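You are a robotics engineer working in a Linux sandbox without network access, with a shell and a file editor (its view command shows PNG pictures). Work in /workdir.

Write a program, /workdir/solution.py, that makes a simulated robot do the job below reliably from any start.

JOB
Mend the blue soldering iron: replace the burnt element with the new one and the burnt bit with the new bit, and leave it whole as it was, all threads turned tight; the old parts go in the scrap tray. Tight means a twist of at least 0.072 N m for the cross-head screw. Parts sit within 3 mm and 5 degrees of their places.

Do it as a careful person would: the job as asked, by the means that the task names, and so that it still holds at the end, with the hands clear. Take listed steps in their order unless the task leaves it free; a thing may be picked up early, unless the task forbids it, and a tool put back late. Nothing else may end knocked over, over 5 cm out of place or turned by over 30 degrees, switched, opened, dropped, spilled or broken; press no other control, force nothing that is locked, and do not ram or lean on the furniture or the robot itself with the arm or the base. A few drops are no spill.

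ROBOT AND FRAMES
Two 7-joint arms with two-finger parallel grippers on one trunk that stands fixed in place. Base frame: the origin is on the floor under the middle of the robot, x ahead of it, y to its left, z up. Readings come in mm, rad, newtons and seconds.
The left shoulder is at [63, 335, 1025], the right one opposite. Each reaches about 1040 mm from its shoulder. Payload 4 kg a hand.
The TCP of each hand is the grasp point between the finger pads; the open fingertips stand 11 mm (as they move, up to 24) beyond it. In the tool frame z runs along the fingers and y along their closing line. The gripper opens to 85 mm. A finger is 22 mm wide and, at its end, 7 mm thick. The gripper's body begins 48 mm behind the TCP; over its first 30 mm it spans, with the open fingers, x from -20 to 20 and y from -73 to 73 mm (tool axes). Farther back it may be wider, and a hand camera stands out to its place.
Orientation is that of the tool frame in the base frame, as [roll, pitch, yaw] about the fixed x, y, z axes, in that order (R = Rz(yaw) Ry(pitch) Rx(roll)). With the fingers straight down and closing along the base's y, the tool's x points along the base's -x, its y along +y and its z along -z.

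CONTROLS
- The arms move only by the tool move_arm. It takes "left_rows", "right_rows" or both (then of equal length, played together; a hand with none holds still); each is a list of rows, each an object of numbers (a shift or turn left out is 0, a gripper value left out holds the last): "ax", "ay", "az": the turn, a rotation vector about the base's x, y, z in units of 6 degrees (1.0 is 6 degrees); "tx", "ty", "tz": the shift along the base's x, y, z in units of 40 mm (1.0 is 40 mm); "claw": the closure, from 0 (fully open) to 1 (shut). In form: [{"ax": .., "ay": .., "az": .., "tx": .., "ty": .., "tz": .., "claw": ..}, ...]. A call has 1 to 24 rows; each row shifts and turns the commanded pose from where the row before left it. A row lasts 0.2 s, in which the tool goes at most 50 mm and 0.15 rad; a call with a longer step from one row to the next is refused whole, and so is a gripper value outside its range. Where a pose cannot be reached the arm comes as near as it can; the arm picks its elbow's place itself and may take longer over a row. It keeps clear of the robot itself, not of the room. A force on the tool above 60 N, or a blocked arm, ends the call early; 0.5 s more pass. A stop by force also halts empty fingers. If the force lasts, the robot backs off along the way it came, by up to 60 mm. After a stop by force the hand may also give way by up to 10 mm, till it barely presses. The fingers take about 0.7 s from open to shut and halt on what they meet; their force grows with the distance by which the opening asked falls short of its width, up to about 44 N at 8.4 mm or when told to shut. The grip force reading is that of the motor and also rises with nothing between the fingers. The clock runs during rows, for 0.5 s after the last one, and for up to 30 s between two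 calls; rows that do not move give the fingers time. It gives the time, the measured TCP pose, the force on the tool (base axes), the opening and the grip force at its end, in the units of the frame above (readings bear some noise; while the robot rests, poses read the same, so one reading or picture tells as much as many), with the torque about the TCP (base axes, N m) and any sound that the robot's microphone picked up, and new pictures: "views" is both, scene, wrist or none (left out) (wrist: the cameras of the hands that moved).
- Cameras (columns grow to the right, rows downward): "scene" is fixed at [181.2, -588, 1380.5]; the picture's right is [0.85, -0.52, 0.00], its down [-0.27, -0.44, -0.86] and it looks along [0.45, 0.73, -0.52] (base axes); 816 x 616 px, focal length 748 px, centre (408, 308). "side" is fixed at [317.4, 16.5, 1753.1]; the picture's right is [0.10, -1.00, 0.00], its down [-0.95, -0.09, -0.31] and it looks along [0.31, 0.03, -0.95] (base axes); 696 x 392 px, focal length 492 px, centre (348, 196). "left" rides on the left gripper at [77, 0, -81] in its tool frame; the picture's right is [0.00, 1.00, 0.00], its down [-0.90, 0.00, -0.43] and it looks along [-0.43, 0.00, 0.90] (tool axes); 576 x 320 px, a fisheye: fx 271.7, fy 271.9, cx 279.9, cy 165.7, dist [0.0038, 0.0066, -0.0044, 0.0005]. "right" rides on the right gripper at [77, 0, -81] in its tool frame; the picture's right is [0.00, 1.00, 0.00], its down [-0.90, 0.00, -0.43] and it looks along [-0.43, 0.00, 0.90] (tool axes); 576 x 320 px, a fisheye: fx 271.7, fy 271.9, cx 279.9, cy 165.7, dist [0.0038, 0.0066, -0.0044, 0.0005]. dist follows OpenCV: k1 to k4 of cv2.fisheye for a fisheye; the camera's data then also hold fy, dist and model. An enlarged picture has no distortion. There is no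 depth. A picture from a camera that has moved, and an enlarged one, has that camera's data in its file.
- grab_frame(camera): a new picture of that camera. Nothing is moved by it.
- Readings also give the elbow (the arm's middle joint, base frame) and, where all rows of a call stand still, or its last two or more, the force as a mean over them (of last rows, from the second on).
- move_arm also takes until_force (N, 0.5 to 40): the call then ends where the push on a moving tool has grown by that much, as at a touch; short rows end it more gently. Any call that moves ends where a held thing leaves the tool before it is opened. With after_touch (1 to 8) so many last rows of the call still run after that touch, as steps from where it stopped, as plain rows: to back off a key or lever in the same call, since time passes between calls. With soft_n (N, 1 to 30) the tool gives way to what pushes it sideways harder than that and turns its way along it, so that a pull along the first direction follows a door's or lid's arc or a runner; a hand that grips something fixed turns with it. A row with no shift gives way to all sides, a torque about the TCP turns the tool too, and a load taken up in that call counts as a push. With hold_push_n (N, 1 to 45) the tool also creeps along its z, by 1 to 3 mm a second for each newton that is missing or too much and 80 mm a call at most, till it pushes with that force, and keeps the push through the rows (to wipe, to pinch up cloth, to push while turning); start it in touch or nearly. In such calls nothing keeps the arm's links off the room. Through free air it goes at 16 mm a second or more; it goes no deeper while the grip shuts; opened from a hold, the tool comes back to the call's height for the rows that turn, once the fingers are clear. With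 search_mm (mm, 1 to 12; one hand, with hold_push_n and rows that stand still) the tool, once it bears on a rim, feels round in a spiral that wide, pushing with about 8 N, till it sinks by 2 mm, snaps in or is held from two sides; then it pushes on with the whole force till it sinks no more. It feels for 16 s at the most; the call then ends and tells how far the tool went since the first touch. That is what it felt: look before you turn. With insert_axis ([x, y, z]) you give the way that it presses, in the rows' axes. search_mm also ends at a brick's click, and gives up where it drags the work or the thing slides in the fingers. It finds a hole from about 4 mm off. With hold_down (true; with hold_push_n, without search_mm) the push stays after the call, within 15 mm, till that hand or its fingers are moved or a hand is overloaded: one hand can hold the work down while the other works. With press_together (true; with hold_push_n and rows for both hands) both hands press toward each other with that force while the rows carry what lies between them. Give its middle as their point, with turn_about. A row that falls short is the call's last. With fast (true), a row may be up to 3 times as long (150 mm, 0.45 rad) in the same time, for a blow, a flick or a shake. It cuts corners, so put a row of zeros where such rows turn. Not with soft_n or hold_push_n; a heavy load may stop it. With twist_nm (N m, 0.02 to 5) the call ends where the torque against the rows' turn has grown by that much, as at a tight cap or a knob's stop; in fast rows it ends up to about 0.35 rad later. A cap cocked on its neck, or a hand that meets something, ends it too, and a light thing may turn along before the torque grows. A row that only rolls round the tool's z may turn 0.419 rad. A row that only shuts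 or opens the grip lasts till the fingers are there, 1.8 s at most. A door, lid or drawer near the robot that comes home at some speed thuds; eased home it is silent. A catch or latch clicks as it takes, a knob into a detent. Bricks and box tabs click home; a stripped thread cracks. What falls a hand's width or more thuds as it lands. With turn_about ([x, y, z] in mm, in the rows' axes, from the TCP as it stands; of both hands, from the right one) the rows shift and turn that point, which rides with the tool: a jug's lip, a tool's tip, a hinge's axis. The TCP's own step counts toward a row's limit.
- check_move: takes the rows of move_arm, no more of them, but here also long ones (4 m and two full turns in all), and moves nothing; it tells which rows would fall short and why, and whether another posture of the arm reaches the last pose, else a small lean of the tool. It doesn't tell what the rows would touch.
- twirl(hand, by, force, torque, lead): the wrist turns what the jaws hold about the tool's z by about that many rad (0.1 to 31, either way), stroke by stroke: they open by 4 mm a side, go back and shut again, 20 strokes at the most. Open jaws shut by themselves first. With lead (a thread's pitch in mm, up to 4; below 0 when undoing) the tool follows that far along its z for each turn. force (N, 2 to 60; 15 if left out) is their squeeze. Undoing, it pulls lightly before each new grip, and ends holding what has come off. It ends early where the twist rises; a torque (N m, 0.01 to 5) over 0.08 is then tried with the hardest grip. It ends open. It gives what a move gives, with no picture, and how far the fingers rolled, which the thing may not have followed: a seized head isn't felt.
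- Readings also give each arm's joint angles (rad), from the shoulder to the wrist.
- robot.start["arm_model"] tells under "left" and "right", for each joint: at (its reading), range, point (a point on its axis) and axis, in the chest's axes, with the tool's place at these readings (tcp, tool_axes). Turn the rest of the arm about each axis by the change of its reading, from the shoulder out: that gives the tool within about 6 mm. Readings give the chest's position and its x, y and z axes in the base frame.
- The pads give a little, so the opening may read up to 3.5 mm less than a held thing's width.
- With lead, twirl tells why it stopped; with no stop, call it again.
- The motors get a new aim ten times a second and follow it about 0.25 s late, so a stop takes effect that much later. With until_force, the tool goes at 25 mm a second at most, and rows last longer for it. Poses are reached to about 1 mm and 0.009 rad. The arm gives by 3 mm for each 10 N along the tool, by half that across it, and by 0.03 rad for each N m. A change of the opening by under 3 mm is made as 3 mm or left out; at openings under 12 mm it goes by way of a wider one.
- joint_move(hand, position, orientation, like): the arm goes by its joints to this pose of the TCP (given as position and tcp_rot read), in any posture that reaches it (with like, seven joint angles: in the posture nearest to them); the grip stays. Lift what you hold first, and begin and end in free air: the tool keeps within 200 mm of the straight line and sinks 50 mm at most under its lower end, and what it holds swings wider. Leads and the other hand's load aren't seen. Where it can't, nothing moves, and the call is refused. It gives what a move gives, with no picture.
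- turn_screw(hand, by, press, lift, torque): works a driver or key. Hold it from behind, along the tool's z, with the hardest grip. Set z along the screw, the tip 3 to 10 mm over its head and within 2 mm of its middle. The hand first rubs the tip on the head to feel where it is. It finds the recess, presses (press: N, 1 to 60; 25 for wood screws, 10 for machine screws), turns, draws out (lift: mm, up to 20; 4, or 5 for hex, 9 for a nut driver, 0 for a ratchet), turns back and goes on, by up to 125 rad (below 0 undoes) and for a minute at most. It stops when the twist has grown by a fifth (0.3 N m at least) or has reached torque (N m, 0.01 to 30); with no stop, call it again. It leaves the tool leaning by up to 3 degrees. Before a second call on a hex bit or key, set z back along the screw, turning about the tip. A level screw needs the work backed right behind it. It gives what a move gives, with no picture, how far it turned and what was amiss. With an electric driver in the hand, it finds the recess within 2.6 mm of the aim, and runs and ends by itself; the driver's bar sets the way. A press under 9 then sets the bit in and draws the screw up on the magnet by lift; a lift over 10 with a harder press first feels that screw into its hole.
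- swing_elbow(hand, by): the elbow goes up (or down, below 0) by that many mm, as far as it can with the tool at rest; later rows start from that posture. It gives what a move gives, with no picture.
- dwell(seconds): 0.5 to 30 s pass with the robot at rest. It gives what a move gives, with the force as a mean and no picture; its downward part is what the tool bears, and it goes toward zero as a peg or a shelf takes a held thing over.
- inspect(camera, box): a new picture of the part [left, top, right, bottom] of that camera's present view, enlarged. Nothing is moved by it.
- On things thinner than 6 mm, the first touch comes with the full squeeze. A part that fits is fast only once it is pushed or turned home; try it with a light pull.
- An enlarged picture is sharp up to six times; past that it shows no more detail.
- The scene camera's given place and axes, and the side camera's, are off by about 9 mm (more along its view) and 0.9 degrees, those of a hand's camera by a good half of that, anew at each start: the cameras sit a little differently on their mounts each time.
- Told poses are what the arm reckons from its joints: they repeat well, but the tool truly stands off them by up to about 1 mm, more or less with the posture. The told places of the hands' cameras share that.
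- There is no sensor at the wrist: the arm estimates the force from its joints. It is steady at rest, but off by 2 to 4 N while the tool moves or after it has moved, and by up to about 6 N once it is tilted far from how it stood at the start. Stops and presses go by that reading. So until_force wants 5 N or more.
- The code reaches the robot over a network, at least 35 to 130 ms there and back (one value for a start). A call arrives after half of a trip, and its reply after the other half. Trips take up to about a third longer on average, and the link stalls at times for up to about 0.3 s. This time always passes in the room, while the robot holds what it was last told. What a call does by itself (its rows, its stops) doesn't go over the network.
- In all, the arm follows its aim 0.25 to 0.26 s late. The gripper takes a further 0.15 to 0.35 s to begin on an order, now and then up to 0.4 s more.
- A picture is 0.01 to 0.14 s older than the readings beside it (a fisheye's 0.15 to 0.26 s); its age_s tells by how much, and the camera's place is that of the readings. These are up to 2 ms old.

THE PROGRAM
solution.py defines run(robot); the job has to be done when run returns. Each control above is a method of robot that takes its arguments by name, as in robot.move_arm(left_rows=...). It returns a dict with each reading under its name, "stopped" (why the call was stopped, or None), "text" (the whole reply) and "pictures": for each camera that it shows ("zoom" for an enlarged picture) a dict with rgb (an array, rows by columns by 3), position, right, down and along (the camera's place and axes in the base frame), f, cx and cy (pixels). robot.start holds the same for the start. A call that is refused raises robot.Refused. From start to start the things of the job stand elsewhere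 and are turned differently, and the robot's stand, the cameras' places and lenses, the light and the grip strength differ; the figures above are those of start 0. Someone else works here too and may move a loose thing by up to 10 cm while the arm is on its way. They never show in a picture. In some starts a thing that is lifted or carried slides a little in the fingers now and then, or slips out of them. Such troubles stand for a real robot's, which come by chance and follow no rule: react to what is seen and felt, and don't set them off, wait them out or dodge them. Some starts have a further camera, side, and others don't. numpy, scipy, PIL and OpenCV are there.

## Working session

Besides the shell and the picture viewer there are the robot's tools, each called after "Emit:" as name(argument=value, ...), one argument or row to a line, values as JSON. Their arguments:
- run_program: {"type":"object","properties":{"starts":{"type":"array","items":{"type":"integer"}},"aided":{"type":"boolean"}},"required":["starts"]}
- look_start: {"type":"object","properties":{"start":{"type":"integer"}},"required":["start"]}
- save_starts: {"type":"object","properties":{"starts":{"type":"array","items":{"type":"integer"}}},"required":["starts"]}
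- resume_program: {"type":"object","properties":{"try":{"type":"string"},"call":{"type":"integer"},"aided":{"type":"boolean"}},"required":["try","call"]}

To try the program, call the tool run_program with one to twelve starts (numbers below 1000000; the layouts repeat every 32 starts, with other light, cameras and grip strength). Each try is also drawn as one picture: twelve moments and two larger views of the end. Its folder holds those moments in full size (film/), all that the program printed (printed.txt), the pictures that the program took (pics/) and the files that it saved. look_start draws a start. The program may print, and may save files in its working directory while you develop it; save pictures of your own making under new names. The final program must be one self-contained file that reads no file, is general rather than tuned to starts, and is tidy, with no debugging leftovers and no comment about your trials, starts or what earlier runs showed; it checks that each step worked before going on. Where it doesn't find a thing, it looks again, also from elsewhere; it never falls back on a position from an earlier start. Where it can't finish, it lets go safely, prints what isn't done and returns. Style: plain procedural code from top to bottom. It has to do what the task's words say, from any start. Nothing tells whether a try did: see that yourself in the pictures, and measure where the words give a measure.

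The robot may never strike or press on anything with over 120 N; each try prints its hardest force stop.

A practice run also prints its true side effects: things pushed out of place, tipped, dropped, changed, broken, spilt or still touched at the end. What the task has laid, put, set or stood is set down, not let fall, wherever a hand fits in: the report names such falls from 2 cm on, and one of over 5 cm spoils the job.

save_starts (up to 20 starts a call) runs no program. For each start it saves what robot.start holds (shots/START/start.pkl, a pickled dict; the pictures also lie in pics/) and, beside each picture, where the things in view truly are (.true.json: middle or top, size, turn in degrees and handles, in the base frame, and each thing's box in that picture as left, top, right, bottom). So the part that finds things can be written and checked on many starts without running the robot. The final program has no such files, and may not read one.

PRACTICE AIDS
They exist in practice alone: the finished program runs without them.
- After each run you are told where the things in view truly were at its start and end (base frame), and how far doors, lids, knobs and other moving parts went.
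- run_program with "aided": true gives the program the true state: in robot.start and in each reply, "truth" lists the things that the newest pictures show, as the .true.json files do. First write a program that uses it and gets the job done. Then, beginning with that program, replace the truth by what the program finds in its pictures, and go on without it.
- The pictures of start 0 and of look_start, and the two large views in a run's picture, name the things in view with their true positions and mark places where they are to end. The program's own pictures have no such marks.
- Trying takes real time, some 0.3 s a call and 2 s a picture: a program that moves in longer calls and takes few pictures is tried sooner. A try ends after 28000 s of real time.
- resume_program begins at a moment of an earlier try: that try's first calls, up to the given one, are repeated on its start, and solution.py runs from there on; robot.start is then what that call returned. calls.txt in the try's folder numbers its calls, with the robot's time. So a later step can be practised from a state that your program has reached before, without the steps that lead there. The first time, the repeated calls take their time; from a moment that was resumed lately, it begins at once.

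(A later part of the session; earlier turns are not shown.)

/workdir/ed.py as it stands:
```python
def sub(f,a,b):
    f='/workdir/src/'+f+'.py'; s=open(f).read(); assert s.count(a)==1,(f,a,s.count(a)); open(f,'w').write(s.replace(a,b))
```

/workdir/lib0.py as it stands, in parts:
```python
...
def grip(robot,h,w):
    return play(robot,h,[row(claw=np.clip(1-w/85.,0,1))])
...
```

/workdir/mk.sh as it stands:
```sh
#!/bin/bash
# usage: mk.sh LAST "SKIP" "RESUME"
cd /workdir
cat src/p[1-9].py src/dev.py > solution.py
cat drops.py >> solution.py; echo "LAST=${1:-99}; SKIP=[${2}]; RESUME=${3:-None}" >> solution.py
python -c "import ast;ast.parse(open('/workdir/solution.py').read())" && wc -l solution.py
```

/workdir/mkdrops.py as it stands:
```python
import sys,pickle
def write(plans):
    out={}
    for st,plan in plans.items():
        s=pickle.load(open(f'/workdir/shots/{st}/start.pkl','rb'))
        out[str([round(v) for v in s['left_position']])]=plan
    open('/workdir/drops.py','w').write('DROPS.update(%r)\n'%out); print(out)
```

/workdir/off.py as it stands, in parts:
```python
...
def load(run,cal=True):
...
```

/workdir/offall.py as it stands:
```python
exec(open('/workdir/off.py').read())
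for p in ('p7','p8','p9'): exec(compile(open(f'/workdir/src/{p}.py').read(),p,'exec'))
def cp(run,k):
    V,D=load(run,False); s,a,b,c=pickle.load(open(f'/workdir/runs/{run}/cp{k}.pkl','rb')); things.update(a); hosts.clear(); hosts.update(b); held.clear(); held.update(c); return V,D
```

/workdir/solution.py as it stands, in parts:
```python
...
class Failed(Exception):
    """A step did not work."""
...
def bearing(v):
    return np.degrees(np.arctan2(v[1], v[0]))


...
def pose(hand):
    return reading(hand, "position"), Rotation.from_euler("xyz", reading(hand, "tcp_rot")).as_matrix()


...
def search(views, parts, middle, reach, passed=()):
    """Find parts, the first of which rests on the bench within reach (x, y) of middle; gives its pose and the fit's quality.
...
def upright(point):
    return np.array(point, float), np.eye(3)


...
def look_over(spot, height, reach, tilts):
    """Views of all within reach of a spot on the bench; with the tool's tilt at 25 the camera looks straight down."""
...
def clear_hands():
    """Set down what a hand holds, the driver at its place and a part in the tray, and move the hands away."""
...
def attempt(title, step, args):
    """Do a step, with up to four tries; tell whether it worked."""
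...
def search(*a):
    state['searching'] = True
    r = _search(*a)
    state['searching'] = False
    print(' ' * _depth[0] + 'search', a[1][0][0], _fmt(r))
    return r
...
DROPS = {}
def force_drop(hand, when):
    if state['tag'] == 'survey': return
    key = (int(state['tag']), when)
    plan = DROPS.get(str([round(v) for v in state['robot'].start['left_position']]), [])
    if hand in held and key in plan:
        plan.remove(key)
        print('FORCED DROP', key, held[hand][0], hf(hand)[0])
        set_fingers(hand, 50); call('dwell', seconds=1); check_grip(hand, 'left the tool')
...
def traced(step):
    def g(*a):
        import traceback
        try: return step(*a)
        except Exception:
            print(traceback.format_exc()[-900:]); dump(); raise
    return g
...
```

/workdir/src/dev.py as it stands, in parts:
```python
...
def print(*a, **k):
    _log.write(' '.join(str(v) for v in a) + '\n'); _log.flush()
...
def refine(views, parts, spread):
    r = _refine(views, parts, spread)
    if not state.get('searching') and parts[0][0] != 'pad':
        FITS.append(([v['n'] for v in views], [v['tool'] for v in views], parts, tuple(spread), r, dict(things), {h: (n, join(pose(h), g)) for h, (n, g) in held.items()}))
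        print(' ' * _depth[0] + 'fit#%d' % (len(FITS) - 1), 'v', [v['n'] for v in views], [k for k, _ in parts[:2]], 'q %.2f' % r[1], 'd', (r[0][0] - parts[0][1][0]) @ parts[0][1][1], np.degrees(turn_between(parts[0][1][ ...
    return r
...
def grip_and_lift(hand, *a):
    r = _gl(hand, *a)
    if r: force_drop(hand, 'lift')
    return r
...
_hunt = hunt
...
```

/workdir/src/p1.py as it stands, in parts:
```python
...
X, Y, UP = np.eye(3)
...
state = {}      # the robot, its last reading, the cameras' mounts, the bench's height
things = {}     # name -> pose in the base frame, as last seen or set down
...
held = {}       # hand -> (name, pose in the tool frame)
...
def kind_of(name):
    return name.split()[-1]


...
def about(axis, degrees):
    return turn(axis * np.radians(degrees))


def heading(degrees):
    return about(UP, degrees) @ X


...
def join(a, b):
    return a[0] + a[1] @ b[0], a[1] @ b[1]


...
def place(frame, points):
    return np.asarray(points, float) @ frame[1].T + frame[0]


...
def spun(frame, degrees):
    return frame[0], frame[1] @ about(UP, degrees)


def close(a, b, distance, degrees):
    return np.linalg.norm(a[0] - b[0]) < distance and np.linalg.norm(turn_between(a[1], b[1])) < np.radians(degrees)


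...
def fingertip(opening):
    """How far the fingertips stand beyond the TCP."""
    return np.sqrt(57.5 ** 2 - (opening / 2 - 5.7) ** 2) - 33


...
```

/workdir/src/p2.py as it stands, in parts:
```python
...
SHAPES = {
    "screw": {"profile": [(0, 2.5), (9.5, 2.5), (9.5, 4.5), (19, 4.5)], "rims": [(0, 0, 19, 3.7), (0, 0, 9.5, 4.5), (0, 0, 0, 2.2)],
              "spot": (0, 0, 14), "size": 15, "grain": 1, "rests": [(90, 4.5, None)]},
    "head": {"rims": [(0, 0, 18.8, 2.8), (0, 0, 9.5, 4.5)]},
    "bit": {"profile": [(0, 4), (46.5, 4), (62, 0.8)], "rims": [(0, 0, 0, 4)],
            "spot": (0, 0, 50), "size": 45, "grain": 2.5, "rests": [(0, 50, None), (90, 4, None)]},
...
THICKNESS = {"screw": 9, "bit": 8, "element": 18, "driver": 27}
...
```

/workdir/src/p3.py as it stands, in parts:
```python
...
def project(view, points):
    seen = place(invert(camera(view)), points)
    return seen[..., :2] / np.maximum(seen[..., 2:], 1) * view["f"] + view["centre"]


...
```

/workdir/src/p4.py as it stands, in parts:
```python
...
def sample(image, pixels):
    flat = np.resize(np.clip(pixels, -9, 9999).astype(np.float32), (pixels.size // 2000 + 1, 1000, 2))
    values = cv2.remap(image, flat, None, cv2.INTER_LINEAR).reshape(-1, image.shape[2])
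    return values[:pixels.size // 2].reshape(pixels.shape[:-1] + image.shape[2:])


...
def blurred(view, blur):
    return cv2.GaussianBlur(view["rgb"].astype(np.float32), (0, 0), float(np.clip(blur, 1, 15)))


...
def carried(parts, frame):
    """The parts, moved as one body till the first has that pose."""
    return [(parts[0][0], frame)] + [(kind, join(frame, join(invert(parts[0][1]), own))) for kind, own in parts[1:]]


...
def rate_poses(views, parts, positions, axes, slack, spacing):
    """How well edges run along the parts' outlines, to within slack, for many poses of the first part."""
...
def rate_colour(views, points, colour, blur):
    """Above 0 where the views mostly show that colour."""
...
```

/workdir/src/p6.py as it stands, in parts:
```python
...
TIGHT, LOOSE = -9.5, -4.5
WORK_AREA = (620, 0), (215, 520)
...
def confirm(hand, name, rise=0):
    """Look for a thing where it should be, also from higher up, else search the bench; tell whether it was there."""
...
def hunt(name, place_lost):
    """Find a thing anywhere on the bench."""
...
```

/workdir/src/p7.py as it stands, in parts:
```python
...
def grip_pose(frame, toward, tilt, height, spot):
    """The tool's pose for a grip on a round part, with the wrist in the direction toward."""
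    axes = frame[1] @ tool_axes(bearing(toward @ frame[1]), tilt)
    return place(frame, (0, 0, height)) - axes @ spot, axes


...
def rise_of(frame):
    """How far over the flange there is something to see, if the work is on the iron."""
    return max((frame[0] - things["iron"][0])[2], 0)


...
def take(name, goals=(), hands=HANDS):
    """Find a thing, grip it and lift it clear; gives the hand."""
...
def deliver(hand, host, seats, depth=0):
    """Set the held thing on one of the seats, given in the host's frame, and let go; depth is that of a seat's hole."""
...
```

```bash
cd /workdir && cat vz.py; grep -n "fit#.*\['screw'\]" runs/030_start38/log.txt | awk '{print $2,$7}' | tr '\n' ' ' | cut -c1-2500; echo; grep -n "fit#.*\['screw'\]" runs/030_start48/log.txt | awk '{print $2,$7}' | tr '\n' ' ' | cut -c1-2500; grep -B3 "watch  -> 4.50" runs/030_start38/log.txt | grep "\['screw'\]" | tail -5
```

```text
# usage: vz.py run cols width fits... : zoomed on the part
exec(open('/workdir/off.py').read())
run=sys.argv[1]; V,D=load(run,False); F=pickle.load(open(f'runs/{run}/F.pkl','rb')); N={v['n']:v for v in V}
ims=[]; R=float(os.environ.get('R',20))
for k in sys.argv[4:]:
    ns,tools,parts,spread,(fr,q),th,he=F[int(k)]
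    v=dict(N[ns[0]]); v['tool']=tools[0]
    P=[p for p in carried(parts,fr) if p[0]!='pivot']; c=place(P[0][1],SHAPES[P[0][0]]['spot'])
    u=project(v,c); z=240/(v['f']*R/np.linalg.norm(c-camera(v)[0]))
    v['rgb']=cv2.warpAffine(v['rgb'],np.array([[z,0,240-u[0]*z],[0,z,240-u[1]*z]]),(480,480),flags=cv2.INTER_CUBIC); v['f']*=z; v['centre']=(v['centre']-u)*z+240
    im=draw(v,P,spacing=1.5)
    ims.append(cv2.putText(im,'#%s q%.2f'%(k,q),(5,25),0,.8,(0,255,0),2))
sheet(ims,int(sys.argv[2]),int(sys.argv[3]),os.environ.get('OUT','tmp/a.png'))
fit#13 0.65 fit#17 0.64 fit#20 0.63 fit#23 0.65 fit#26 0.61 fit#29 0.69 fit#32 0.67 fit#35 0.65 fit#38 0.69 fit#41 0.70 fit#44 0.72 fit#47 0.69 fit#50 0.66 fit#53 0.68 fit#56 0.72 fit#62 0.62 fit#66 0.70 fit#69 0.60 fit#72 0.58 fit#75 0.72 fit#78 0.71 fit#81 0.70 fit#84 0.62 fit#87 0.65 fit#90 0.67 fit#93 0.67 fit#96 0.65 fit#99 0.73 fit#102 0.72 fit#108 0.69 fit#112 0.68 fit#115 0.71 fit#118 0.68 fit#121 0.68 fit#124 0.70 fit#127 0.69 fit#130 0.66 fit#133 0.61 fit#136 0.66 fit#139 0.67 fit#142 0.64 fit#145 0.67 fit#148 0.57 fit#157 0.67 fit#165 0.62 fit#167 0.51 fit#172 0.58 fit#174 0.69 fit#179 0.38 fit#196 0.37 fit#201 0.50 fit#203 0.44 fit#208 0.50 fit#210 0.57 fit#215 0.42 fit#223 0.64 fit#227 0.59 fit#230 0.59 fit#233 0.56 fit#236 0.59 fit#239 0.64 fit#242 0.60 fit#245 0.63 fit#248 0.63 fit#251 0.61 fit#254 0.56 fit#257 0.63 fit#260 0.59 fit#263 0.60 fit#269 0.58 fit#273 0.56 fit#276 0.62 fit#279 0.56 fit#282 0.61 fit#285 0.59 fit#288 0.58 fit#291 0.58 fit#294 0.68 fit#297 0.60 fit#300 0.56 fit#303 0.29 fit#306 0.62 fit#309 0.26 fit#312 0.25 fit#315 0.28 fit#318 0.55 fit#324 0.51 fit#328 0.53 fit#331 0.50 fit#334 0.48 fit#337 0.51 fit#340 0.60 fit#343 0.60 fit#346 0.66 fit#349 0.45 fit#352 0.66 fit#355 0.66 fit#358 0.61 fit#361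 0.54 fit#364 0.57 

fit#13 0.64 fit#17 0.67 fit#20 0.66 fit#23 0.66 fit#26 0.65 fit#29 0.77 fit#32 0.73 fit#35 0.70 fit#38 0.73 fit#41 0.74 fit#44 0.76 fit#47 0.75 fit#50 0.71 fit#53 0.76 fit#56 0.79 fit#62 0.66 fit#66 0.62 fit#69 0.61 fit#72 0.60 fit#75 0.69 fit#78 0.62 fit#81 0.57 fit#84 0.48 fit#87 0.50 fit#90 0.58 fit#93 0.55 fit#96 0.52 fit#99 0.60 fit#102 0.54 fit#105 0.67 fit#111 0.71 fit#115 0.71 fit#118 0.72 fit#121 0.69 fit#124 0.68 fit#127 0.69 fit#130 0.63 fit#133 0.64 fit#136 0.62 fit#139 0.62 fit#142 0.63 fit#145 0.63 fit#148 0.61 fit#151 0.49 fit#160 0.64 fit#165 0.63 fit#167 0.64 fit#172 0.58 fit#174 0.70 fit#179 0.56 fit#208 0.48 fit#213 0.62 fit#215 0.27 fit#217 0.33 fit#222 0.70 fit#224 0.61 fit#229 0.67 fit#237 0.76 fit#241 0.78 fit#244 0.76 fit#247 0.78 fit#250 0.77 fit#253 0.76 fit#256 0.74 fit#259 0.70 fit#262 0.75 fit#265 0.70 fit#268 0.67 fit#271 0.69 fit#274 0.69 fit#277 0.67 fit#283 0.59 fit#287 0.56 fit#290 0.58 fit#293 0.60 fit#296 0.54 fit#299 0.65 fit#302 0.62 fit#305 0.60 fit#308 0.61 fit#311 0.27 fit#314 0.26 fit#317 0.25 fit#332 0.73 fit#336 0.72 fit#339 0.70 fit#342 0.73 fit#345 0.75 fit#348 0.77 fit#351 0.73 fit#354 0.73 fit#360 0.56 fit#364 0.58 fit#367 0.53 fit#370 0.60 fit#373 0.58 fit#376 0.65 fit#379 0.64 fit#382 0.65 fit#385 0.65 fit#388 0.72 fit#391 0.66 fit#394 0.74 fit#397 0.69 fit#400 0.69 
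  fit#139 v [372] ['screw'] q 0.67 d [-0.03 -0.14 -0.  ] [ 0.18 -0.11  0.  ]
  fit#273 v [889] ['screw'] q 0.56 d [0.12 0.06 0.  ] [-0.12  0.25  0.  ]
  fit#303 v [958] ['screw'] q 0.29 d [ 0.14 -0.12 -0.  ] [ 0.18  0.15 -0.  ]
  fit#315 v [976] ['screw'] q 0.28 d [ 0.16 -0.03  0.  ] [-0.    0.17  0.  ]
  fit#337 v [1013] ['screw'] q 0.51 d [-0.02 -0.32 -0.  ] [0.34 0.02 0.  ]
```

```bash
cd /workdir && OUT=tmp/b.png python vz.py 030_start48 4 380 308 311 215 217 && python vz.py 030_start38 4 380 303 306 179 196 && python -c "
import cv2,numpy as np
cv2.imwrite('tmp/a.png',np.vstack([cv2.imread('tmp/b.png'),cv2.imread('tmp/a.png')]))"
```

```text
(no output)
```

View /workdir/tmp/a.png

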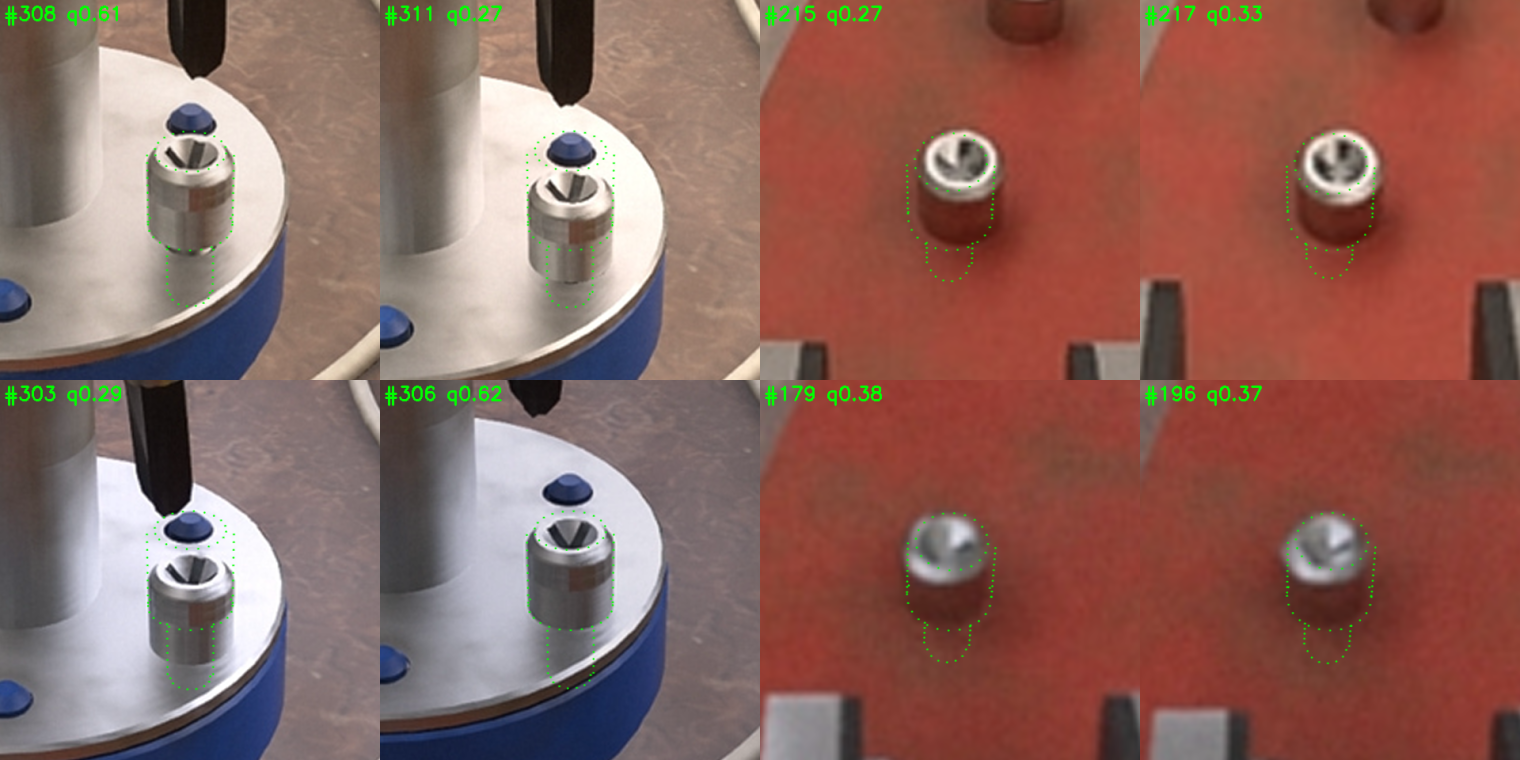

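```bash
cd /workdir && cat > t_pr.py <<'E'
exec(open('/workdir/offall.py').read())
out=[]
for run in ('028_start0','028_start1','028_start2','028_start5','029_start17','029_start27','029_start6','030_start11','030_start30','030_start38','030_start48'):
    V,D=load(run,False); F=pickle.load(open(f'runs/{run}/F.pkl','rb')); N={v['n']:v for v in V}
    for k,(ns,tools,parts,spread,(fr,q),th,he) in enumerate(F):
        if len(parts)==1 and parts[0][0]=='screw' and spread[:3]==(0.4,0.4,1.5):
            v=N[ns[0]]; f=parts[0][1]; mid=place(f,(0,0,9.5))
            T=v['true'].get('cross-head screw',[]); d=min([np.linalg.norm(np.array(t['centre'])-mid) for t in T]+[99])
            top=place(f,[(*(3.2*heading(b))[:2],18.7) for b in range(0,360,30)])
            g=rate_colour([v],top,'grey',0.5)
            rgb=sample(blurred(v,2),project(v,top)); lr=np.log((rgb[:,0]+5)/(rgb[:,1]+5)).mean()
            things.clear(); things.update(th); held.clear()
            q2=refine([v],parts,(0.8,0.8,1.5,0.7,0.7,0))[1]
            out.append(('rack' if mid[2]<800 else 'iron',d<4,q,q2,lr,run,k))
for w in ('rack','iron'):
    for p in (True,False):
        a=np.array([o[2:5] for o in out if o[0]==w and o[1]==p])
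        if len(a): print(w,p,len(a),'q',np.sort(a[:,0])[[0,1,2,len(a)//2,-2,-1]] if len(a)>3 else a[:,0],'q2',np.sort(a[:,1])[[0,1,2,len(a)//2,-2,-1]] if len(a)>3 else a[:,1],'red',np.sort(a[:,2])[[0,1,len(a)//2,-2,-1]] if len(a)>3 else a[:,2])
print([(o[5],o[6],round(o[2],2)) for o in out if not o[1]])
E
timeout 580 python t_pr.py
```

```text
rack True 46 q [0.27 0.33 0.37 0.58 0.65 0.65] q2 [0.36 0.41 0.44 0.57 0.65 0.65] red [0.08 0.08 0.15 0.2  0.21]
rack False 6 q [0.   0.   0.   0.02 0.02 0.03] q2 [0.   0.   0.   0.02 0.04 0.04] red [0.06 0.11 0.69 0.69 0.69]
iron True 50 q [0.28 0.42 0.49 0.64 0.76 0.77] q2 [0.51 0.51 0.51 0.65 0.76 0.77] red [-0.08 -0.07  0.03  0.09  0.1 ]
iron False 6 q [0.03 0.06 0.08 0.12 0.13 0.16] q2 [0.02 0.09 0.1  0.13 0.14 0.17] red [0.18 0.21 0.22 0.24 0.24]
[('029_start17', 150, np.float32(0.12)), ('029_start17', 152, np.float32(0.16)), ('029_start17', 154, np.float32(0.13)), ('030_start11', 158, np.float32(0.08)), ('030_start11', 160, np.float32(0.03)), ('030_start11', 162, np.float32(0.06)), ('030_start30', 164, 0), ('030_start30', 166, 0), ('030_start30', 168, 0), ('030_start30', 206, np.float32(0.02)), ('030_start30', 208, np.float32(0.02)), ('030_start30', 210, np.float32(0.03))]
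```

```bash
cd /workdir && python - <<'E'
exec(open('/workdir/offall.py').read())
V,D=load('030_start30',False)
print(state['bench'])
for n,name,t,r in D['moves']:
    if 566<=n<=576 or 588<=n<=600:
        R=Rotation.from_euler('xyz',r['left_tcp_rot']).as_matrix(); p=np.array(r['left_position']); w=r['left_gripper_width']
        print(n,name,t,p,'z',R[:,2],'y',R[:,1],'tip',p+R[:,2]*fingertip(w),'w',w,'F',r['left_wrist_force'])
N={v['n']:v for v in V}; print([n for n in N if 585<n<610])
E
grep -n -A12 "c 588 " runs/030_start30/log.txt | cut -c1-200
```

```text
740.0331169874953
566 joint_move 1202.8 [ 379.4  430.3 1119.9] z [ 0.09 -0.15 -0.98] y [-0.87 -0.5  -0.  ] tip [ 380.38  428.61 1109.02] w 85.3 F [0.9, 1.7, -0.8]
567 move_arm 1206.7 [ 379.7  430.3 1119.6] z [ 0.09 -0.15 -0.98] y [-0.86 -0.5  -0.  ] tip [ 381.88  426.57 1095.6 ] w 18.7 F [1.1, 1.6, -1.0]
568 joint_move 1210.1 [480.2 243.6 817.3] z [-0.   -0.43 -0.9 ] y [-1. -0.  0.] tip [480.16 233.21 795.24] w 18.7 F [1.8, 0.9, 1.1]
570 move_arm 1211.9 [479.2 233.9 795.4] z [ 0.   -0.42 -0.91] y [-1.    0.   -0.01] tip [479.26 223.62 773.29] w 18.7 F [2.1, 0.1, -0.8]
571 move_arm 1213.7 [478.9 222.6 770.6] z [-0.   -0.42 -0.91] y [-1. -0.  0.] tip [478.83 212.37 748.47] w 18.7 F [1.2, 1.3, -0.3]
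572 move_arm 1214.5 [480.7 220.9 768.6] z [-0.   -0.42 -0.91] y [-1. -0.  0.] tip [480.63 210.67 746.47] w 18.7 F [1.2, 0.9, -0.8]
573 move_arm 1215.3 [479.  221.2 767.6] z [-0.   -0.42 -0.91] y [-1. -0.  0.] tip [478.95 210.97 745.47] w 18.7 F [1.0, 0.3, -0.2]
574 move_arm 1216.6 [478.9 221.1 767.5] z [-0.   -0.42 -0.91] y [-1. -0.  0.] tip [478.84 210.83 745.27] w 8.8 F [0.8, 0.5, 0.0]
575 move_arm 1218.4 [479.5 221.9 789.5] z [-0.   -0.42 -0.91] y [-1. -0.  0.] tip [479.45 211.63 767.27] w 8.8 F [2.4, 2.4, -1.4]
576 joint_move 1220.5 [479.7 222.  855.7] z [ 0.   -0.43 -0.9 ] y [-1. -0. -0.] tip [479.73 211.55 833.56] w 8.8 F [1.4, 0.7, -1.9]
588 joint_move 1247.8 [ 380.   429.9 1120.2] z [ 0.09 -0.15 -0.98] y [-0.86 -0.5   0.  ] tip [ 380.98  428.18 1109.07] w 84.7 F [2.4, 1.0, 0.1]
589 move_arm 1251.8 [ 380.1  430.1 1120.1] z [ 0.09 -0.15 -0.98] y [-0.87 -0.5   0.  ] tip [ 382.21  426.37 1096.13] w 19.7 F [2.0, 0.9, 0.7]
590 joint_move 1255.0 [481.3 211.3 820.3] z [ 0.  0. -1.] y [-0.99 -0.11 -0.  ] tip [481.3  211.4  795.95] w 19.7 F [1.0, 0.1, -1.2]
592 move_arm 1256.8 [479.8 210.4 796.4] z [-0. -0. -1.] y [-1.    0.01  0.  ] tip [479.78 210.28 772.05] w 19.7 F [2.4, 1.8, -0.6]
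593 move_arm 1258.7 [480.8 211.6 768. ] z [ 0.  0. -1.] y [-1. -0. -0.] tip [480.89 211.6  743.65] w 19.7 F [2.9, 1.1, -0.5]
594 move_arm 1259.5 [480.7 211.5 766.1] z [ 0.  0. -1.] y [-1. -0. -0.] tip [480.79 211.5  741.75] w 19.7 F [1.9, 0.8, -0.9]
595 move_arm 1260.3 [480.9 211.7 765.3] z [ 0.  0. -1.] y [-1. -0. -0.] tip [480.99 211.7  740.95] w 19.7 F [1.9, 0.2, -0.6]
596 move_arm 1261.2 [480.3 210.2 765.2] z [ 0.  0. -1.] y [-1. -0. -0.] tip [480.39 210.2  740.85] w 19.7 F [2.2, 0.6, -1.6]
597 move_arm 1262.4 [480.3 210.3 765.2] z [ 0.  0. -1.] y [-1. -0. -0.] tip [480.39 210.3  740.98] w 0.0 F [2.3, 0.6, -1.6]
598 move_arm 1263.6 [480.3 210.3 765.2] z [ 0.  0. -1.] y [-1. -0. -0.] tip [480.39 210.3  740.86] w 20.1 F [2.3, 0.8, -1.6]
599 move_arm 1265.0 [480.4 210.7 820.6] z [ 0.01  0.   -1.  ] y [-1.   -0.   -0.01] tip [480.54 210.7  796.27] w 20.1 F [2.3, 0.0, -0.7]
600 move_arm 1267.2 [480.2 210.6 820.1] z [ 0.  0. -1.] y [-1. -0. -0.] tip [480.29 210.6  795.76] w 20.1 F [2.4, -0.2, -0.4]
[587, 591, 602, 604, 606, 609]
407: >lay_in_the_open (second screw) c 588 t 1247.8
408-   fit#173 v [591] ['screw'] q 0.48 d [-0.13  0.61  0.14] [ 0.22 -0.08  0.  ]
409-   search screw (<[480.5 204.5 744.5] z[0. 1. 0.]>,0.62)
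410-  confirm (left,second screw) -> True 
411-  grip_and_lift  -> False w 20.1 F [ 2.3  0.  -0.7]
412- choose_grip  -> (348.13,left,(90,11.50,(-11,0,21.50))) 
413- >lay_in_the_open (second screw) c 599 t 1265.0
414-   fit#174 v [602] ['screw'] q 0.05 d [ 0.04 -0.07 -0.1 ] [-0.01  0.    0.  ]
415-   search screw (<[455.5 193.5 740. ] z[0. 0. 1.]>,-0.15)
416-   fit#175 v [604] ['screw'] q 0.06 d [-0.13  0.17  0.34] [-0.05 -0.    0.  ]
417-   search screw (<[455.5 193.5 740. ] z[0. 0. 1.]>,-0.15)
418-   fit#176 v [606] ['screw'] q 0.03 d [-0.02 -0.04  0.07] [-0.01  0.01  0.  ]
419-   search screw (<[455.5 193.5 740. ] z[0. 0. 1.]>,-0.15)
```

```bash
cd /workdir && cat > t_pk.py <<'E'
exec(open('/workdir/offall.py').read())
rows=[]
for run in sys.argv[1:]:
    V,D=load(run,False); F=pickle.load(open(f'runs/{run}/F.pkl','rb')); N={v['n']:v for v in V}
    for k,(ns,tools,parts,spread,(fr,q),th,he) in enumerate(F):
        if len(parts)==1 and parts[0][0]=='screw' and spread[:3]==(0.6,0.6,0.1):
            v=dict(N[ns[0]]); v['tool']=tools[0]; things.clear(); things.update(th); held.clear()
            f=parts[0][1]; seat=(np.r_[f[0][:2],things['iron'][0][2]+TIGHT],f[1])
            T=min(v['true']['cross-head screw'],key=lambda t:np.hypot(*(np.array(t['centre'][:2])-f[0][:2])))
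            true=(T['centre'][2]-9.5+sum(T['foot_top_z'])-19)/3-872.3
            feet = seat[0] + np.outer(np.arange(-1.5, 6.5, 0.1), UP)
            score = rate_poses([v], [("head", seat)], feet, np.tile(seat[1], (len(feet), 1, 1)), 0.3, 0.7)
            peaks=[i for i in range(len(score)) if score[i]==score[max(i-10,0):i+11].max()]
            res=[(round(i*.1-1.5,1),round(float(score[i]/score.max()),2),round(float(refine([v],[("screw",(feet[i],seat[1]))],(0.6,0.6,0.1,1.5,1.5,0))[1]),2)) for i in peaks]
            a=max(res,key=lambda r:r[1])[0]; b=max(res,key=lambda r:r[2])[0]; c=max(res,key=lambda r:r[1]*r[2])[0]
            rows.append((a-true,b-true,c-true))
            if max(abs(a-true),abs(b-true),abs(c-true))>1.2: print(run,k,'true %.1f'%true,res)
print(len(rows),(np.abs(rows)>1.2).sum(0),np.median(rows,0))
E
(OMP_NUM_THREADS=1 timeout 570 python t_pk.py 030_start38 030_start11 029_start17 > tmp/a0.txt 2>&1 &  OMP_NUM_THREADS=1 timeout 570 python t_pk.py 030_start48 030_start30 029_start6 > tmp/a1.txt 2>&1; wait); cat tmp/a0.txt tmp/a1.txt
```

```text
030_start38 303 true 0.5 [(-0.2, 0.86, 0.56), (2.1, 0.18, 0.26), (4.5, 1.0, 0.3)]
030_start38 309 true -0.1 [(-0.4, 0.93, 0.54), (2.1, 0.27, 0.26), (4.6, 1.0, 0.26)]
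030_start38 312 true -0.1 [(-0.3, 0.93, 0.54), (2.1, 0.28, 0.25), (4.6, 1.0, 0.26)]
030_start38 315 true -0.1 [(-0.4, 0.96, 0.57), (2.1, 0.28, 0.25), (4.5, 1.0, 0.28)]
175 [4 0 0] [0.13 0.07 0.07]
030_start48 311 true 1.5 [(1.2, 0.98, 0.52), (5.6, 1.0, 0.26)]
030_start48 314 true 1.5 [(-1.0, -0.13, 0.5), (1.2, 0.99, 0.53), (5.5, 1.0, 0.24)]
030_start48 317 true 1.5 [(1.2, 0.97, 0.52), (5.6, 1.0, 0.27)]
173 [3 0 0] [0.07 0.03 0.03]
```

```bash
cd /workdir && python - <<'E'
from ed import sub
sub('p1','from scipy.optimize import least_squares\n','from scipy.ndimage import maximum_filter1d\nfrom scipy.optimize import least_squares\n')
sub('p8','''        frame, quality = refine([view], [("screw", (feet[score.argmax()], seat[1]))], (0.6, 0.6, 0.1, 1.5, 1.5, 0))
''','''        peaks = score == maximum_filter1d(score, 21)        # a pin behind the screw can look like its recess
        fits = [refine([view], [("screw", (foot, seat[1]))], (0.6, 0.6, 0.1, 1.5, 1.5, 0)) for foot in feet[peaks]]
        frame, quality = fits[np.argmax(score[peaks] * [quality for _, quality in fits])]
''')
sub('p6','(0.4, 0.4, 1.5, 0.7, 0.7, 2 if','(0.7, 0.7, 1.5, 0.7, 0.7, 2 if')
sub('p6','''        if shape is SHAPES["tray"] and frame[1][:, 0] @ parts[0][1][1][:, 0] < 0:
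            frame = spun(frame, 180)
''','''        if "edges" in shape and frame[1][:, 0] @ parts[0][1][1][:, 0] < 0:      # it looks much the same from both ends
            frame, quality = refine([view], carried(parts, spun(frame, 180)), (1, 1, 1, 0, 0, 1))
''')
sub('p4','''            found.append(((middles[inner].reshape(-1, 3)[score.argmax()] - 9.5 * axes[:, 2], axes), score.max() / len(views) - 0.15))
    return max(found, key=lambda each: each[1])
''','''            found.append((score.max() / len(views) - 0.15, middles[inner].reshape(-1, 3)[score.argmax()], axes))
    quality, middle, axes = max(found, key=lambda each: each[0])
    axes = axes if abs(axes[2, 2]) < 0.7 else about(Y, 180)     # upright, it is gripped low whichever end is up
    return (middle - 9.5 * axes[:, 2], axes), quality
''')
sub('p7','''    """Find a thing, grip it and lift it clear; gives the hand."""
    kind = kind_of(name)
    if name not in things:
        hunt(name, np.array([*WORK_AREA[0], state["bench"]]))
''','''    """Grip a thing and lift it clear; gives the hand, or None if the thing turned out to be elsewhere."""
    kind = kind_of(name)
''')
sub('p7','''        if confirm(hand, name, rise_of(things[name])):
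            tool = grip_pose(things[name], towards[best], *grip)
            if close(tool, routes[best][1], 10, 7) and grip_and_lift(hand, name, tool, grip[2], THICKNESS[kind] - 2.5, THICKNESS[kind] + 2.5):
                return hand
''','''        if not confirm(hand, name, rise_of(things[name])):
            return None
        tool, widths = grip_pose(things[name], towards[best], *grip), THICKNESS[kind] + np.array([-2.5, 2.5])
        if close(tool, routes[best][1], 10, 7) and grip_and_lift(hand, name, tool, grip[2], *widths):
            return hand
''')
sub('p9','''            if name not in things:
                hunt(name, np.array([*WORK_AREA[0], state["bench"]]))
''','''            if name not in things:
                hunt(name)
''')
sub('p9','''            deliver(hand, host, seats, depth)
            seat = things[name]
''','''            if not hand:
                continue
            deliver(hand, host, seats, depth)
            seat = things[name]
''')
sub('p8','''            if not held:
                take("driver", hands=["right"])
''','''            if not held and "driver" not in things:
                hunt("driver")
            elif not held:
                take("driver", hands=["right"])
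''')
sub('p6','def hunt(name, place_lost):','def hunt(name, place_lost=(*WORK_AREA[0], 0)):')
sub('p6','''    for spot in [place_lost[:2]] + sorted(spots, key=lambda spot: np.linalg.norm(spot - place_lost[:2])):''','''    for spot in sorted([place_lost[:2], *spots], key=lambda spot: np.linalg.norm(np.subtract(spot, place_lost[:2]))):''')
sub('dev','def hunt(name, p):\n    try: _hunt(name, p)','def hunt(name, *p):\n    try: _hunt(name, *p)')
E
grep -n "far if far" -B3 -A8 src/p6.py
```

```text
89-        lean = 2 * (parts[0][1][1][2, 2] < 0.9)
90-        near = refine([view], parts, (2, 2, 2, lean, lean, 10 if "profile" in shape else 2))
91-        far = search([view], parts, middle[:2], [min(3 * shape["size"], 110)] * 2)
92:        frame, quality = far if far[1] > near[1] + 0.05 else near
93-        if shape is SHAPES["element"] and quality > 0.45:
94-            frame = refine([view], carried(parts, frame), (0, 0, 0, 0, 0, 30))[0]
95-        if "edges" in shape and frame[1][:, 0] @ parts[0][1][1][:, 0] < 0:      # it looks much the same from both ends
96-            frame, quality = refine([view], carried(parts, spun(frame, 180)), (1, 1, 1, 0, 0, 1))
97-    if quality > 0.45:
98-        move_group(names, frame)
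99-    return view if quality > 0.45 else None
100-
```

```bash
cd /workdir && cat > t_fl.py <<'E'
exec(open('/workdir/offall.py').read())
for run in sys.argv[1:]:
    V,D=load(run,False); F=pickle.load(open(f'runs/{run}/F.pkl','rb')); N={v['n']:v for v in V}; out=[]
    s,a,b,c=pickle.load(open(f'/workdir/runs/{run}/cp1.pkl','rb')); things.clear(); things.update(a); R=things['rack']
    sv=[v for v in state['first views']]; near=sorted(sv, key=lambda view: np.abs(project(view, place(R,(15,0,22))) - (288, 230)).max())[:3]
    print(run,'survey %.2f flipped %.2f'%(refine(near,[('rack',R)],(1,1,1,0,0,1))[1],refine(near,[('rack',spun(R,180))],(1,1,1,0,0,1))[1]))
    for k,(ns,tools,parts,spread,(fr,q),th,he) in enumerate(F):
        if parts[0][0]=='rack':
            v=dict(N[ns[0]]); things.clear(); things.update(th); held.clear()
            f=refine([v],carried(parts,spun(fr,180)),(1,1,1,0,0,1))[1]
            out.append('%d:%.2f/%.2f'%(len(parts)-1,q,f))
    print('   ',' '.join(out))
E
(OMP_NUM_THREADS=1 timeout 570 python t_fl.py 030_start38 030_start11 029_start17 029_start27 028_start0 028_start1 > tmp/a0.txt 2>&1 &  OMP_NUM_THREADS=1 timeout 570 python t_fl.py 030_start48 030_start30 029_start6 028_start2 028_start5 > tmp/a1.txt 2>&1; wait); cat tmp/a0.txt tmp/a1.txt
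```

```text
030_start38 survey 0.79 flipped 0.97
    0:0.75/0.92 0:0.95/0.77 1:0.93/0.74 1:0.91/0.71 2:0.85/0.67 2:0.85/0.65 3:0.79/0.58 3:0.77/0.56 2:0.87/0.66 1:0.90/0.69
030_start11 survey 0.97 flipped 0.80
    
029_start17 survey 0.95 flipped 0.79
    0:0.90/0.71 1:0.85/0.78 1:0.89/0.67 2:0.79/0.62 2:0.87/0.67
029_start27 survey 0.89 flipped 0.74
    0:0.88/0.66 0:0.90/0.75 1:0.85/0.67 1:0.86/0.70
028_start0 survey 0.95 flipped 0.80
    0:0.86/0.65 1:0.81/0.74 1:0.87/0.73 2:0.81/0.75 2:0.87/0.63 3:0.72/0.62 3:0.82/0.66 2:0.83/0.75 1:0.85/0.76
028_start1 survey 0.97 flipped 0.80
    0:0.92/0.75 1:0.86/0.80 1:0.91/0.70 2:0.86/0.58 2:0.90/0.68 3:0.85/0.65 3:0.86/0.64 2:0.81/0.77 1:0.91/0.76
030_start48 survey 0.98 flipped 0.81
    0:0.90/0.68 1:0.84/0.74 1:0.90/0.78 2:0.83/0.76 2:0.83/0.61 3:0.84/0.63 3:0.84/0.61 2:0.78/0.82 2:0.75/0.75 1:0.86/0.77
030_start30 survey 0.90 flipped 0.79
    0:0.91/0.76 1:0.89/0.71 2:0.67/0.80 2:0.69/0.60 2:0.67/0.55 1:0.68/0.81 1:0.81/0.69 2:0.79/0.68 2:0.80/0.69 2:0.71/0.59 2:0.66/0.61 2:0.62/0.66
029_start6 survey 0.77 flipped 0.63
    0:0.94/0.76 1:0.92/0.73 1:0.89/0.72 2:0.90/0.66 2:0.85/0.64 3:0.77/0.58
028_start2 survey 0.94 flipped 0.78
    0:0.93/0.72 1:0.86/0.77 1:0.82/0.65 2:0.76/0.57 2:0.77/0.61 1:0.86/0.77
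028_start5 survey 0.97 flipped 0.80
    0:0.95/0.77 1:0.92/0.73 1:0.85/0.74 2:0.84/0.79 2:0.86/0.62 3:0.81/0.62 3:0.83/0.60 2:0.77/0.80 1:0.83/0.73
```

```bash
cd /workdir && python - <<'E'
from ed import sub
sub('p4','''            found.append(refine(near, carried(parts, guess), (grain / 1.5, grain / 1.5, 2, lean, lean, spin)))
''','''            found.append(refine(near, carried(parts, guess), (grain / 1.5, grain / 1.5, 2, lean, lean, spin)))
            if "edges" in shape:        # it looks much the same from both ends
                found.append(refine(near, carried(parts, spun(found[-1][0], 180)), (1, 1, 1, 0, 0, 1)))
''')
sub('p6','''        if "edges" in shape and frame[1][:, 0] @ parts[0][1][1][:, 0] < 0:      # it looks much the same from both ends
''','''        if "edges" in shape and names != ["rack"] and frame[1][:, 0] @ parts[0][1][1][:, 0] < 0:
''')
E
cat t_search.py | head -30
```

```text
exec(open('off.py').read())
I=np.eye(3)
def ip(f): return [('iron',f),('element',join(f,(-12.5*UP,I)))]+[('screw',join(f,(22*heading(a)-9.5*UP,I))) for a in (60,180,300)]+[('bit',join(f,(64*UP,I)))]
O=(np.zeros(3),I)
for name,V,T in surveys():
    F=true_frames(T); out=[]
    for n in ('iron','tray','rack','spares','driver','new element'):
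        t=time.time(); k=n.split()[-1]
        f,q=search(V,ip(O) if n=='iron' else [(k,O)],(620,0),(215,520))
        if n in F: e=f[0]-F[n][0]; a=bearing(f[1][:,2 if k=='driver' else 0])-bearing(F[n][1][:,2 if k=='driver' else 0]); m={'iron':120,'tray':180,'element':60}.get(k,360); a=(a+m/2)%m-m/2
        else: e=place(f,(0,0,50))-T[n][0]['centre']; a=0
        out.append('%s %s %.0f q%.2f %.0fs'%(k[:4],np.round(e).astype(int),a,q,time.time()-t))
    print(name,'|'.join(out),flush=True)
    for v in V: [v.pop(k) for k in list(v) if isinstance(k,float)]
```

```bash
cd /workdir && python - <<'E'
from ed import sub
sub('p6','''    height, stride = (170, 130) if shape["grain"] < 3 else (270, 190)
    spots = itertools.product(*[np.arange(middle - half + 50, middle + half, stride) for middle, half in zip(*WORK_AREA)])
''','''    height, stride = (170, 130) if shape["grain"] < 3 else (270, 190)
    margin, tilt = ((50, 25), (110, 10), (20, 45), (80, 25))[state["vain hunts"] % 4]
    spots = itertools.product(*[np.arange(middle - half + margin, middle + half, stride) for middle, half in zip(*WORK_AREA)])
''')
sub('p6','views = look_over(spot, height, 200, [25])','views = look_over(spot, height, 200, [tilt])')
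sub('p6','''    if best[0] is None:
        raise Failed("the %s was not found again" % name)
''','''    if best[0] is None:
        state["vain hunts"] += 1        # the next one looks from other places
        raise Failed("the %s was not found again" % name)
''')
sub('p1','state = {}      # the robot, its last reading, the cameras\' mounts, the bench\'s height','state = {"vain hunts": 0}       # also the robot, its last reading, the cameras\' mounts, the bench\'s height')
sub('dev',"    force_drop(hand, 'way')\n","    if r and hand in held and np.linalg.norm(pose(hand)[0] - state['lifted']) > 50: force_drop(hand, 'way')\n")
sub('dev',"    if r: force_drop(hand, 'lift')\n","    state['lifted'] = pose(hand)[0]\n    if r: force_drop(hand, 'lift')\n")
sub('dev',"""            if not attempt(title, traced(step), args): print('GAVE UP'); break
""","""            drill = str([round(v) for v in robot.start['left_position']]) in DROPS
            if drill:
                if k == 11 or args and args[0] in lost: continue
                for _ in range(2):
                    try: traced(step)(*args); break
                    except (Failed, robot.Refused) as trouble: print('Trouble in', title, trouble); clear_hands()
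                else:
                    print('GAVE UP'); lost.append(args and args[0]); things.pop(args[0], 0) if args else 0
                    if k in (0, 2): break
            elif not attempt(title, traced(step), args): print('GAVE UP'); break
""")
sub('dev',"    first = 0\n","    first = 0; lost = []\n")
from mkdrops import write
W=lambda *ks:[(k,'way') for k in ks]
write({4:W(1,2,3,5,6,7,9,12),9:W(1,3,4,6,7,8,12)+[(10,'route')],21:W(2,4,5,7,8,9,10,12)+[(6,'route')],28:W(1,3,6,7,8,9,10)+[(12,'route'),(5,'route')]})
E
sed -i 's/state.clear(); state.update(D\[.state.\])/state.clear(); state["vain hunts"]=0; state.update(D["state"])/' off.py
./mk.sh 99 && python -c "
import solution" && cat > t_sv.py <<'E'
exec(open('/workdir/offall.py').read())
for run in sys.argv[1:]:
    V,D=load(run,False); things.clear(); out=[]
    for n in ('tray','rack'):
        t=time.time(); f,q=search(state['first views'],[(n,upright((0,0,0)))],*WORK_AREA); out.append((n,f[0].round(),round(bearing(f[1][:,0])),round(float(q),2),round(time.time()-t)))
    print(run,out)
E
timeout 500 python t_sv.py 030_start38 030_start30 029_start6
```

```text
{'[329, 182, 1196]': [(1, 'way'), (2, 'way'), (3, 'way'), (5, 'way'), (6, 'way'), (7, 'way'), (9, 'way'), (12, 'way')], '[353, 130, 1154]': [(1, 'way'), (3, 'way'), (4, 'way'), (6, 'way'), (7, 'way'), (8, 'way'), (12, 'way'), (10, 'route')], '[352, 132, 1199]': [(2, 'way'), (4, 'way'), (5, 'way'), (7, 'way'), (8, 'way'), (9, 'way'), (10, 'way'), (12, 'way'), (6, 'route')], '[418, 191, 1123]': [(1, 'way'), (3, 'way'), (6, 'way'), (7, 'way'), (8, 'way'), (9, 'way'), (10, 'way'), (12, 'route'), (5, 'route')]}
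1749 solution.py
030_start38 [('tray', array([ 778., -276.,  741.]), -166, 0.97, 4), ('rack', array([640., -68., 740.]), -81, 0.97, 4)]
030_start30 [('tray', array([ 678., -315.,  742.]), -170, 0.87, 4), ('rack', array([663., -85., 740.]), -73, 0.95, 4)]
029_start6 [('tray', array([ 776., -275.,  742.]), 14, 0.95, 4), ('rack', array([639., -69., 740.]), -82, 0.77, 4)]
```

Emit:
run_program(
  starts=[4,9,21,28],
  aided=true,
)

```text
start 4: the program ran to its end; ended at 2252 s after 1153 calls; force stops 0; side effects: big element on the floor; big element burnt was dropped, not set down; picture: runs/031_start4/film.png
truly, at the start (base frame, mm): new element middle [553.0, 349.0, 789.0], turned 135.0 degrees; new bit middle [676.0, 250.0, 777.0], turned -124.0 degrees; cross-head screw middle [686.0, 51.0, 882.0], turned -90.0 degrees; cross-head screw middle [686.0, 89.0, 882.0], turned -90.0 degrees; cross-head screw middle [653.0, 70.0, 882.0], turned -90.0 degrees; burnt element middle [675.0, 70.0, 918.0], turned -90.0 degrees; burnt bit middle [675.0, 70.0, 977.0], turned -90.0 degrees; iron scrap top [735.0, -302.0, 744.0], turned -72.0 degrees
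truly, at the end (base frame, mm): new element middle [382.0, 416.0, 20.0], turned -138.0 degrees; new bit middle [637.0, 208.0, 744.0], turned -36.0 degrees; cross-head screw middle [686.0, 51.0, 887.0], turned 133.0 degrees; cross-head screw middle [623.0, 163.0, 744.0], turned -148.0 degrees; cross-head screw middle [653.0, 70.0, 887.0], turned -45.0 degrees; burnt element middle [675.0, 70.0, 918.0], turned -31.0 degrees; burnt bit middle [745.0, -329.0, 748.0], turned 108.0 degrees; iron scrap top [735.0, -302.0, 744.0], turned -72.0 degrees

start 9: the program ran to its end; ended at 4094 s after 2435 calls; force stops 0; side effects: big element on the floor; big bit burnt on the floor; big screw on the floor; big bit burnt was dropped, not set down; big element burnt was dropped, not set down; picture: runs/031_start9/film.png
truly, at the start (base frame, mm): new element middle [467.0, 186.0, 789.0], turned 30.0 degrees; new bit middle [585.0, 279.0, 777.0], turned -87.0 degrees; cross-head screw middle [586.0, 51.0, 882.0], turned -90.0 degrees; cross-head screw middle [553.0, 70.0, 882.0], turned -90.0 degrees; burnt element middle [575.0, 70.0, 918.0], turned -90.0 degrees; burnt bit middle [575.0, 70.0, 977.0], turned -90.0 degrees; iron scrap top [690.0, -332.0, 744.0], turned -110.0 degrees
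truly, at the end (base frame, mm): new element middle [346.0, 232.0, 20.0], turned 113.0 degrees; new bit middle [476.0, 55.0, 771.0], turned -82.0 degrees; cross-head screw middle [581.0, -106.0, 744.0], turned -57.0 degrees; burnt element middle [778.0, 3.0, 787.0], turned -59.0 degrees; burnt bit middle [166.0, 394.0, 4.0], turned 55.0 degrees; iron scrap top [690.0, -332.0, 744.0], turned -110.0 degrees; spares block middle [582.0, 324.0, 751.0], turned -87.0 degrees

start 21: the program ran to its end; ended at 2842 s after 1338 calls; force stops 0; side effects: big element burnt was dropped, not set down; picture: runs/031_start21/film.png
truly, at the start (base frame, mm): new element middle [562.0, -30.0, 789.0], turned -128.0 degrees; new bit middle [689.0, 103.0, 777.0], turned -70.0 degrees; cross-head screw middle [636.0, -11.0, 882.0], turned -90.0 degrees; cross-head screw middle [603.0, -30.0, 882.0], turned -90.0 degrees; burnt element middle [625.0, -30.0, 918.0], turned -90.0 degrees; burnt bit middle [625.0, -30.0, 977.0], turned -90.0 degrees; iron scrap top [721.0, -357.0, 744.0], turned -86.0 degrees
truly, at the end (base frame, mm): new element middle [527.0, -21.0, 760.0], turned -97.0 degrees; new bit middle [625.0, -29.0, 899.0], turned -69.0 degrees; cross-head screw middle [603.0, -30.0, 887.0], turned -176.0 degrees; cross-head screw middle [636.0, -11.0, 887.0], turned -75.0 degrees; cross-head screw middle [796.0, -88.0, 749.0], turned 84.0 degrees; burnt element middle [770.0, -337.0, 766.0], turned -133.0 degrees; burnt bit middle [720.0, -322.0, 748.0], turned 94.0 degrees; iron scrap top [724.0, -357.0, 744.0], turned -85.0 degrees; cross screwdriver middle [491.0, -246.0, 748.0], turned 74.0 degrees

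start 28: the program ran to its end; ended at 3425 s after 1582 calls; force stops 0; side effects: none; picture: runs/031_start28/film.png
truly, at the start (base frame, mm): new element middle [601.0, 246.0, 789.0], turned -173.0 degrees; new bit middle [674.0, 222.0, 777.0], turned -69.0 degrees; cross-head screw middle [636.0, 39.0, 882.0], turned -90.0 degrees; cross-head screw middle [603.0, 20.0, 882.0], turned -90.0 degrees; burnt element middle [625.0, 20.0, 918.0], turned -90.0 degrees; burnt bit middle [625.0, 20.0, 977.0], turned -90.0 degrees; iron scrap top [658.0, -377.0, 744.0], turned -96.0 degrees; spares block middle [658.0, 264.0, 751.0], turned -69.0 degrees
truly, at the end (base frame, mm): new element middle [578.0, 245.0, 787.0], turned 176.0 degrees; new bit middle [625.0, 20.0, 899.0], turned -43.0 degrees; cross-head screw middle [636.0, 39.0, 887.0], turned -154.0 degrees; burnt element middle [663.0, -366.0, 764.0], turned -107.0 degrees; burnt bit middle [655.0, -409.0, 748.0], turned -97.0 degrees; iron scrap top [659.0, -377.0, 744.0], turned -96.0 degrees
```

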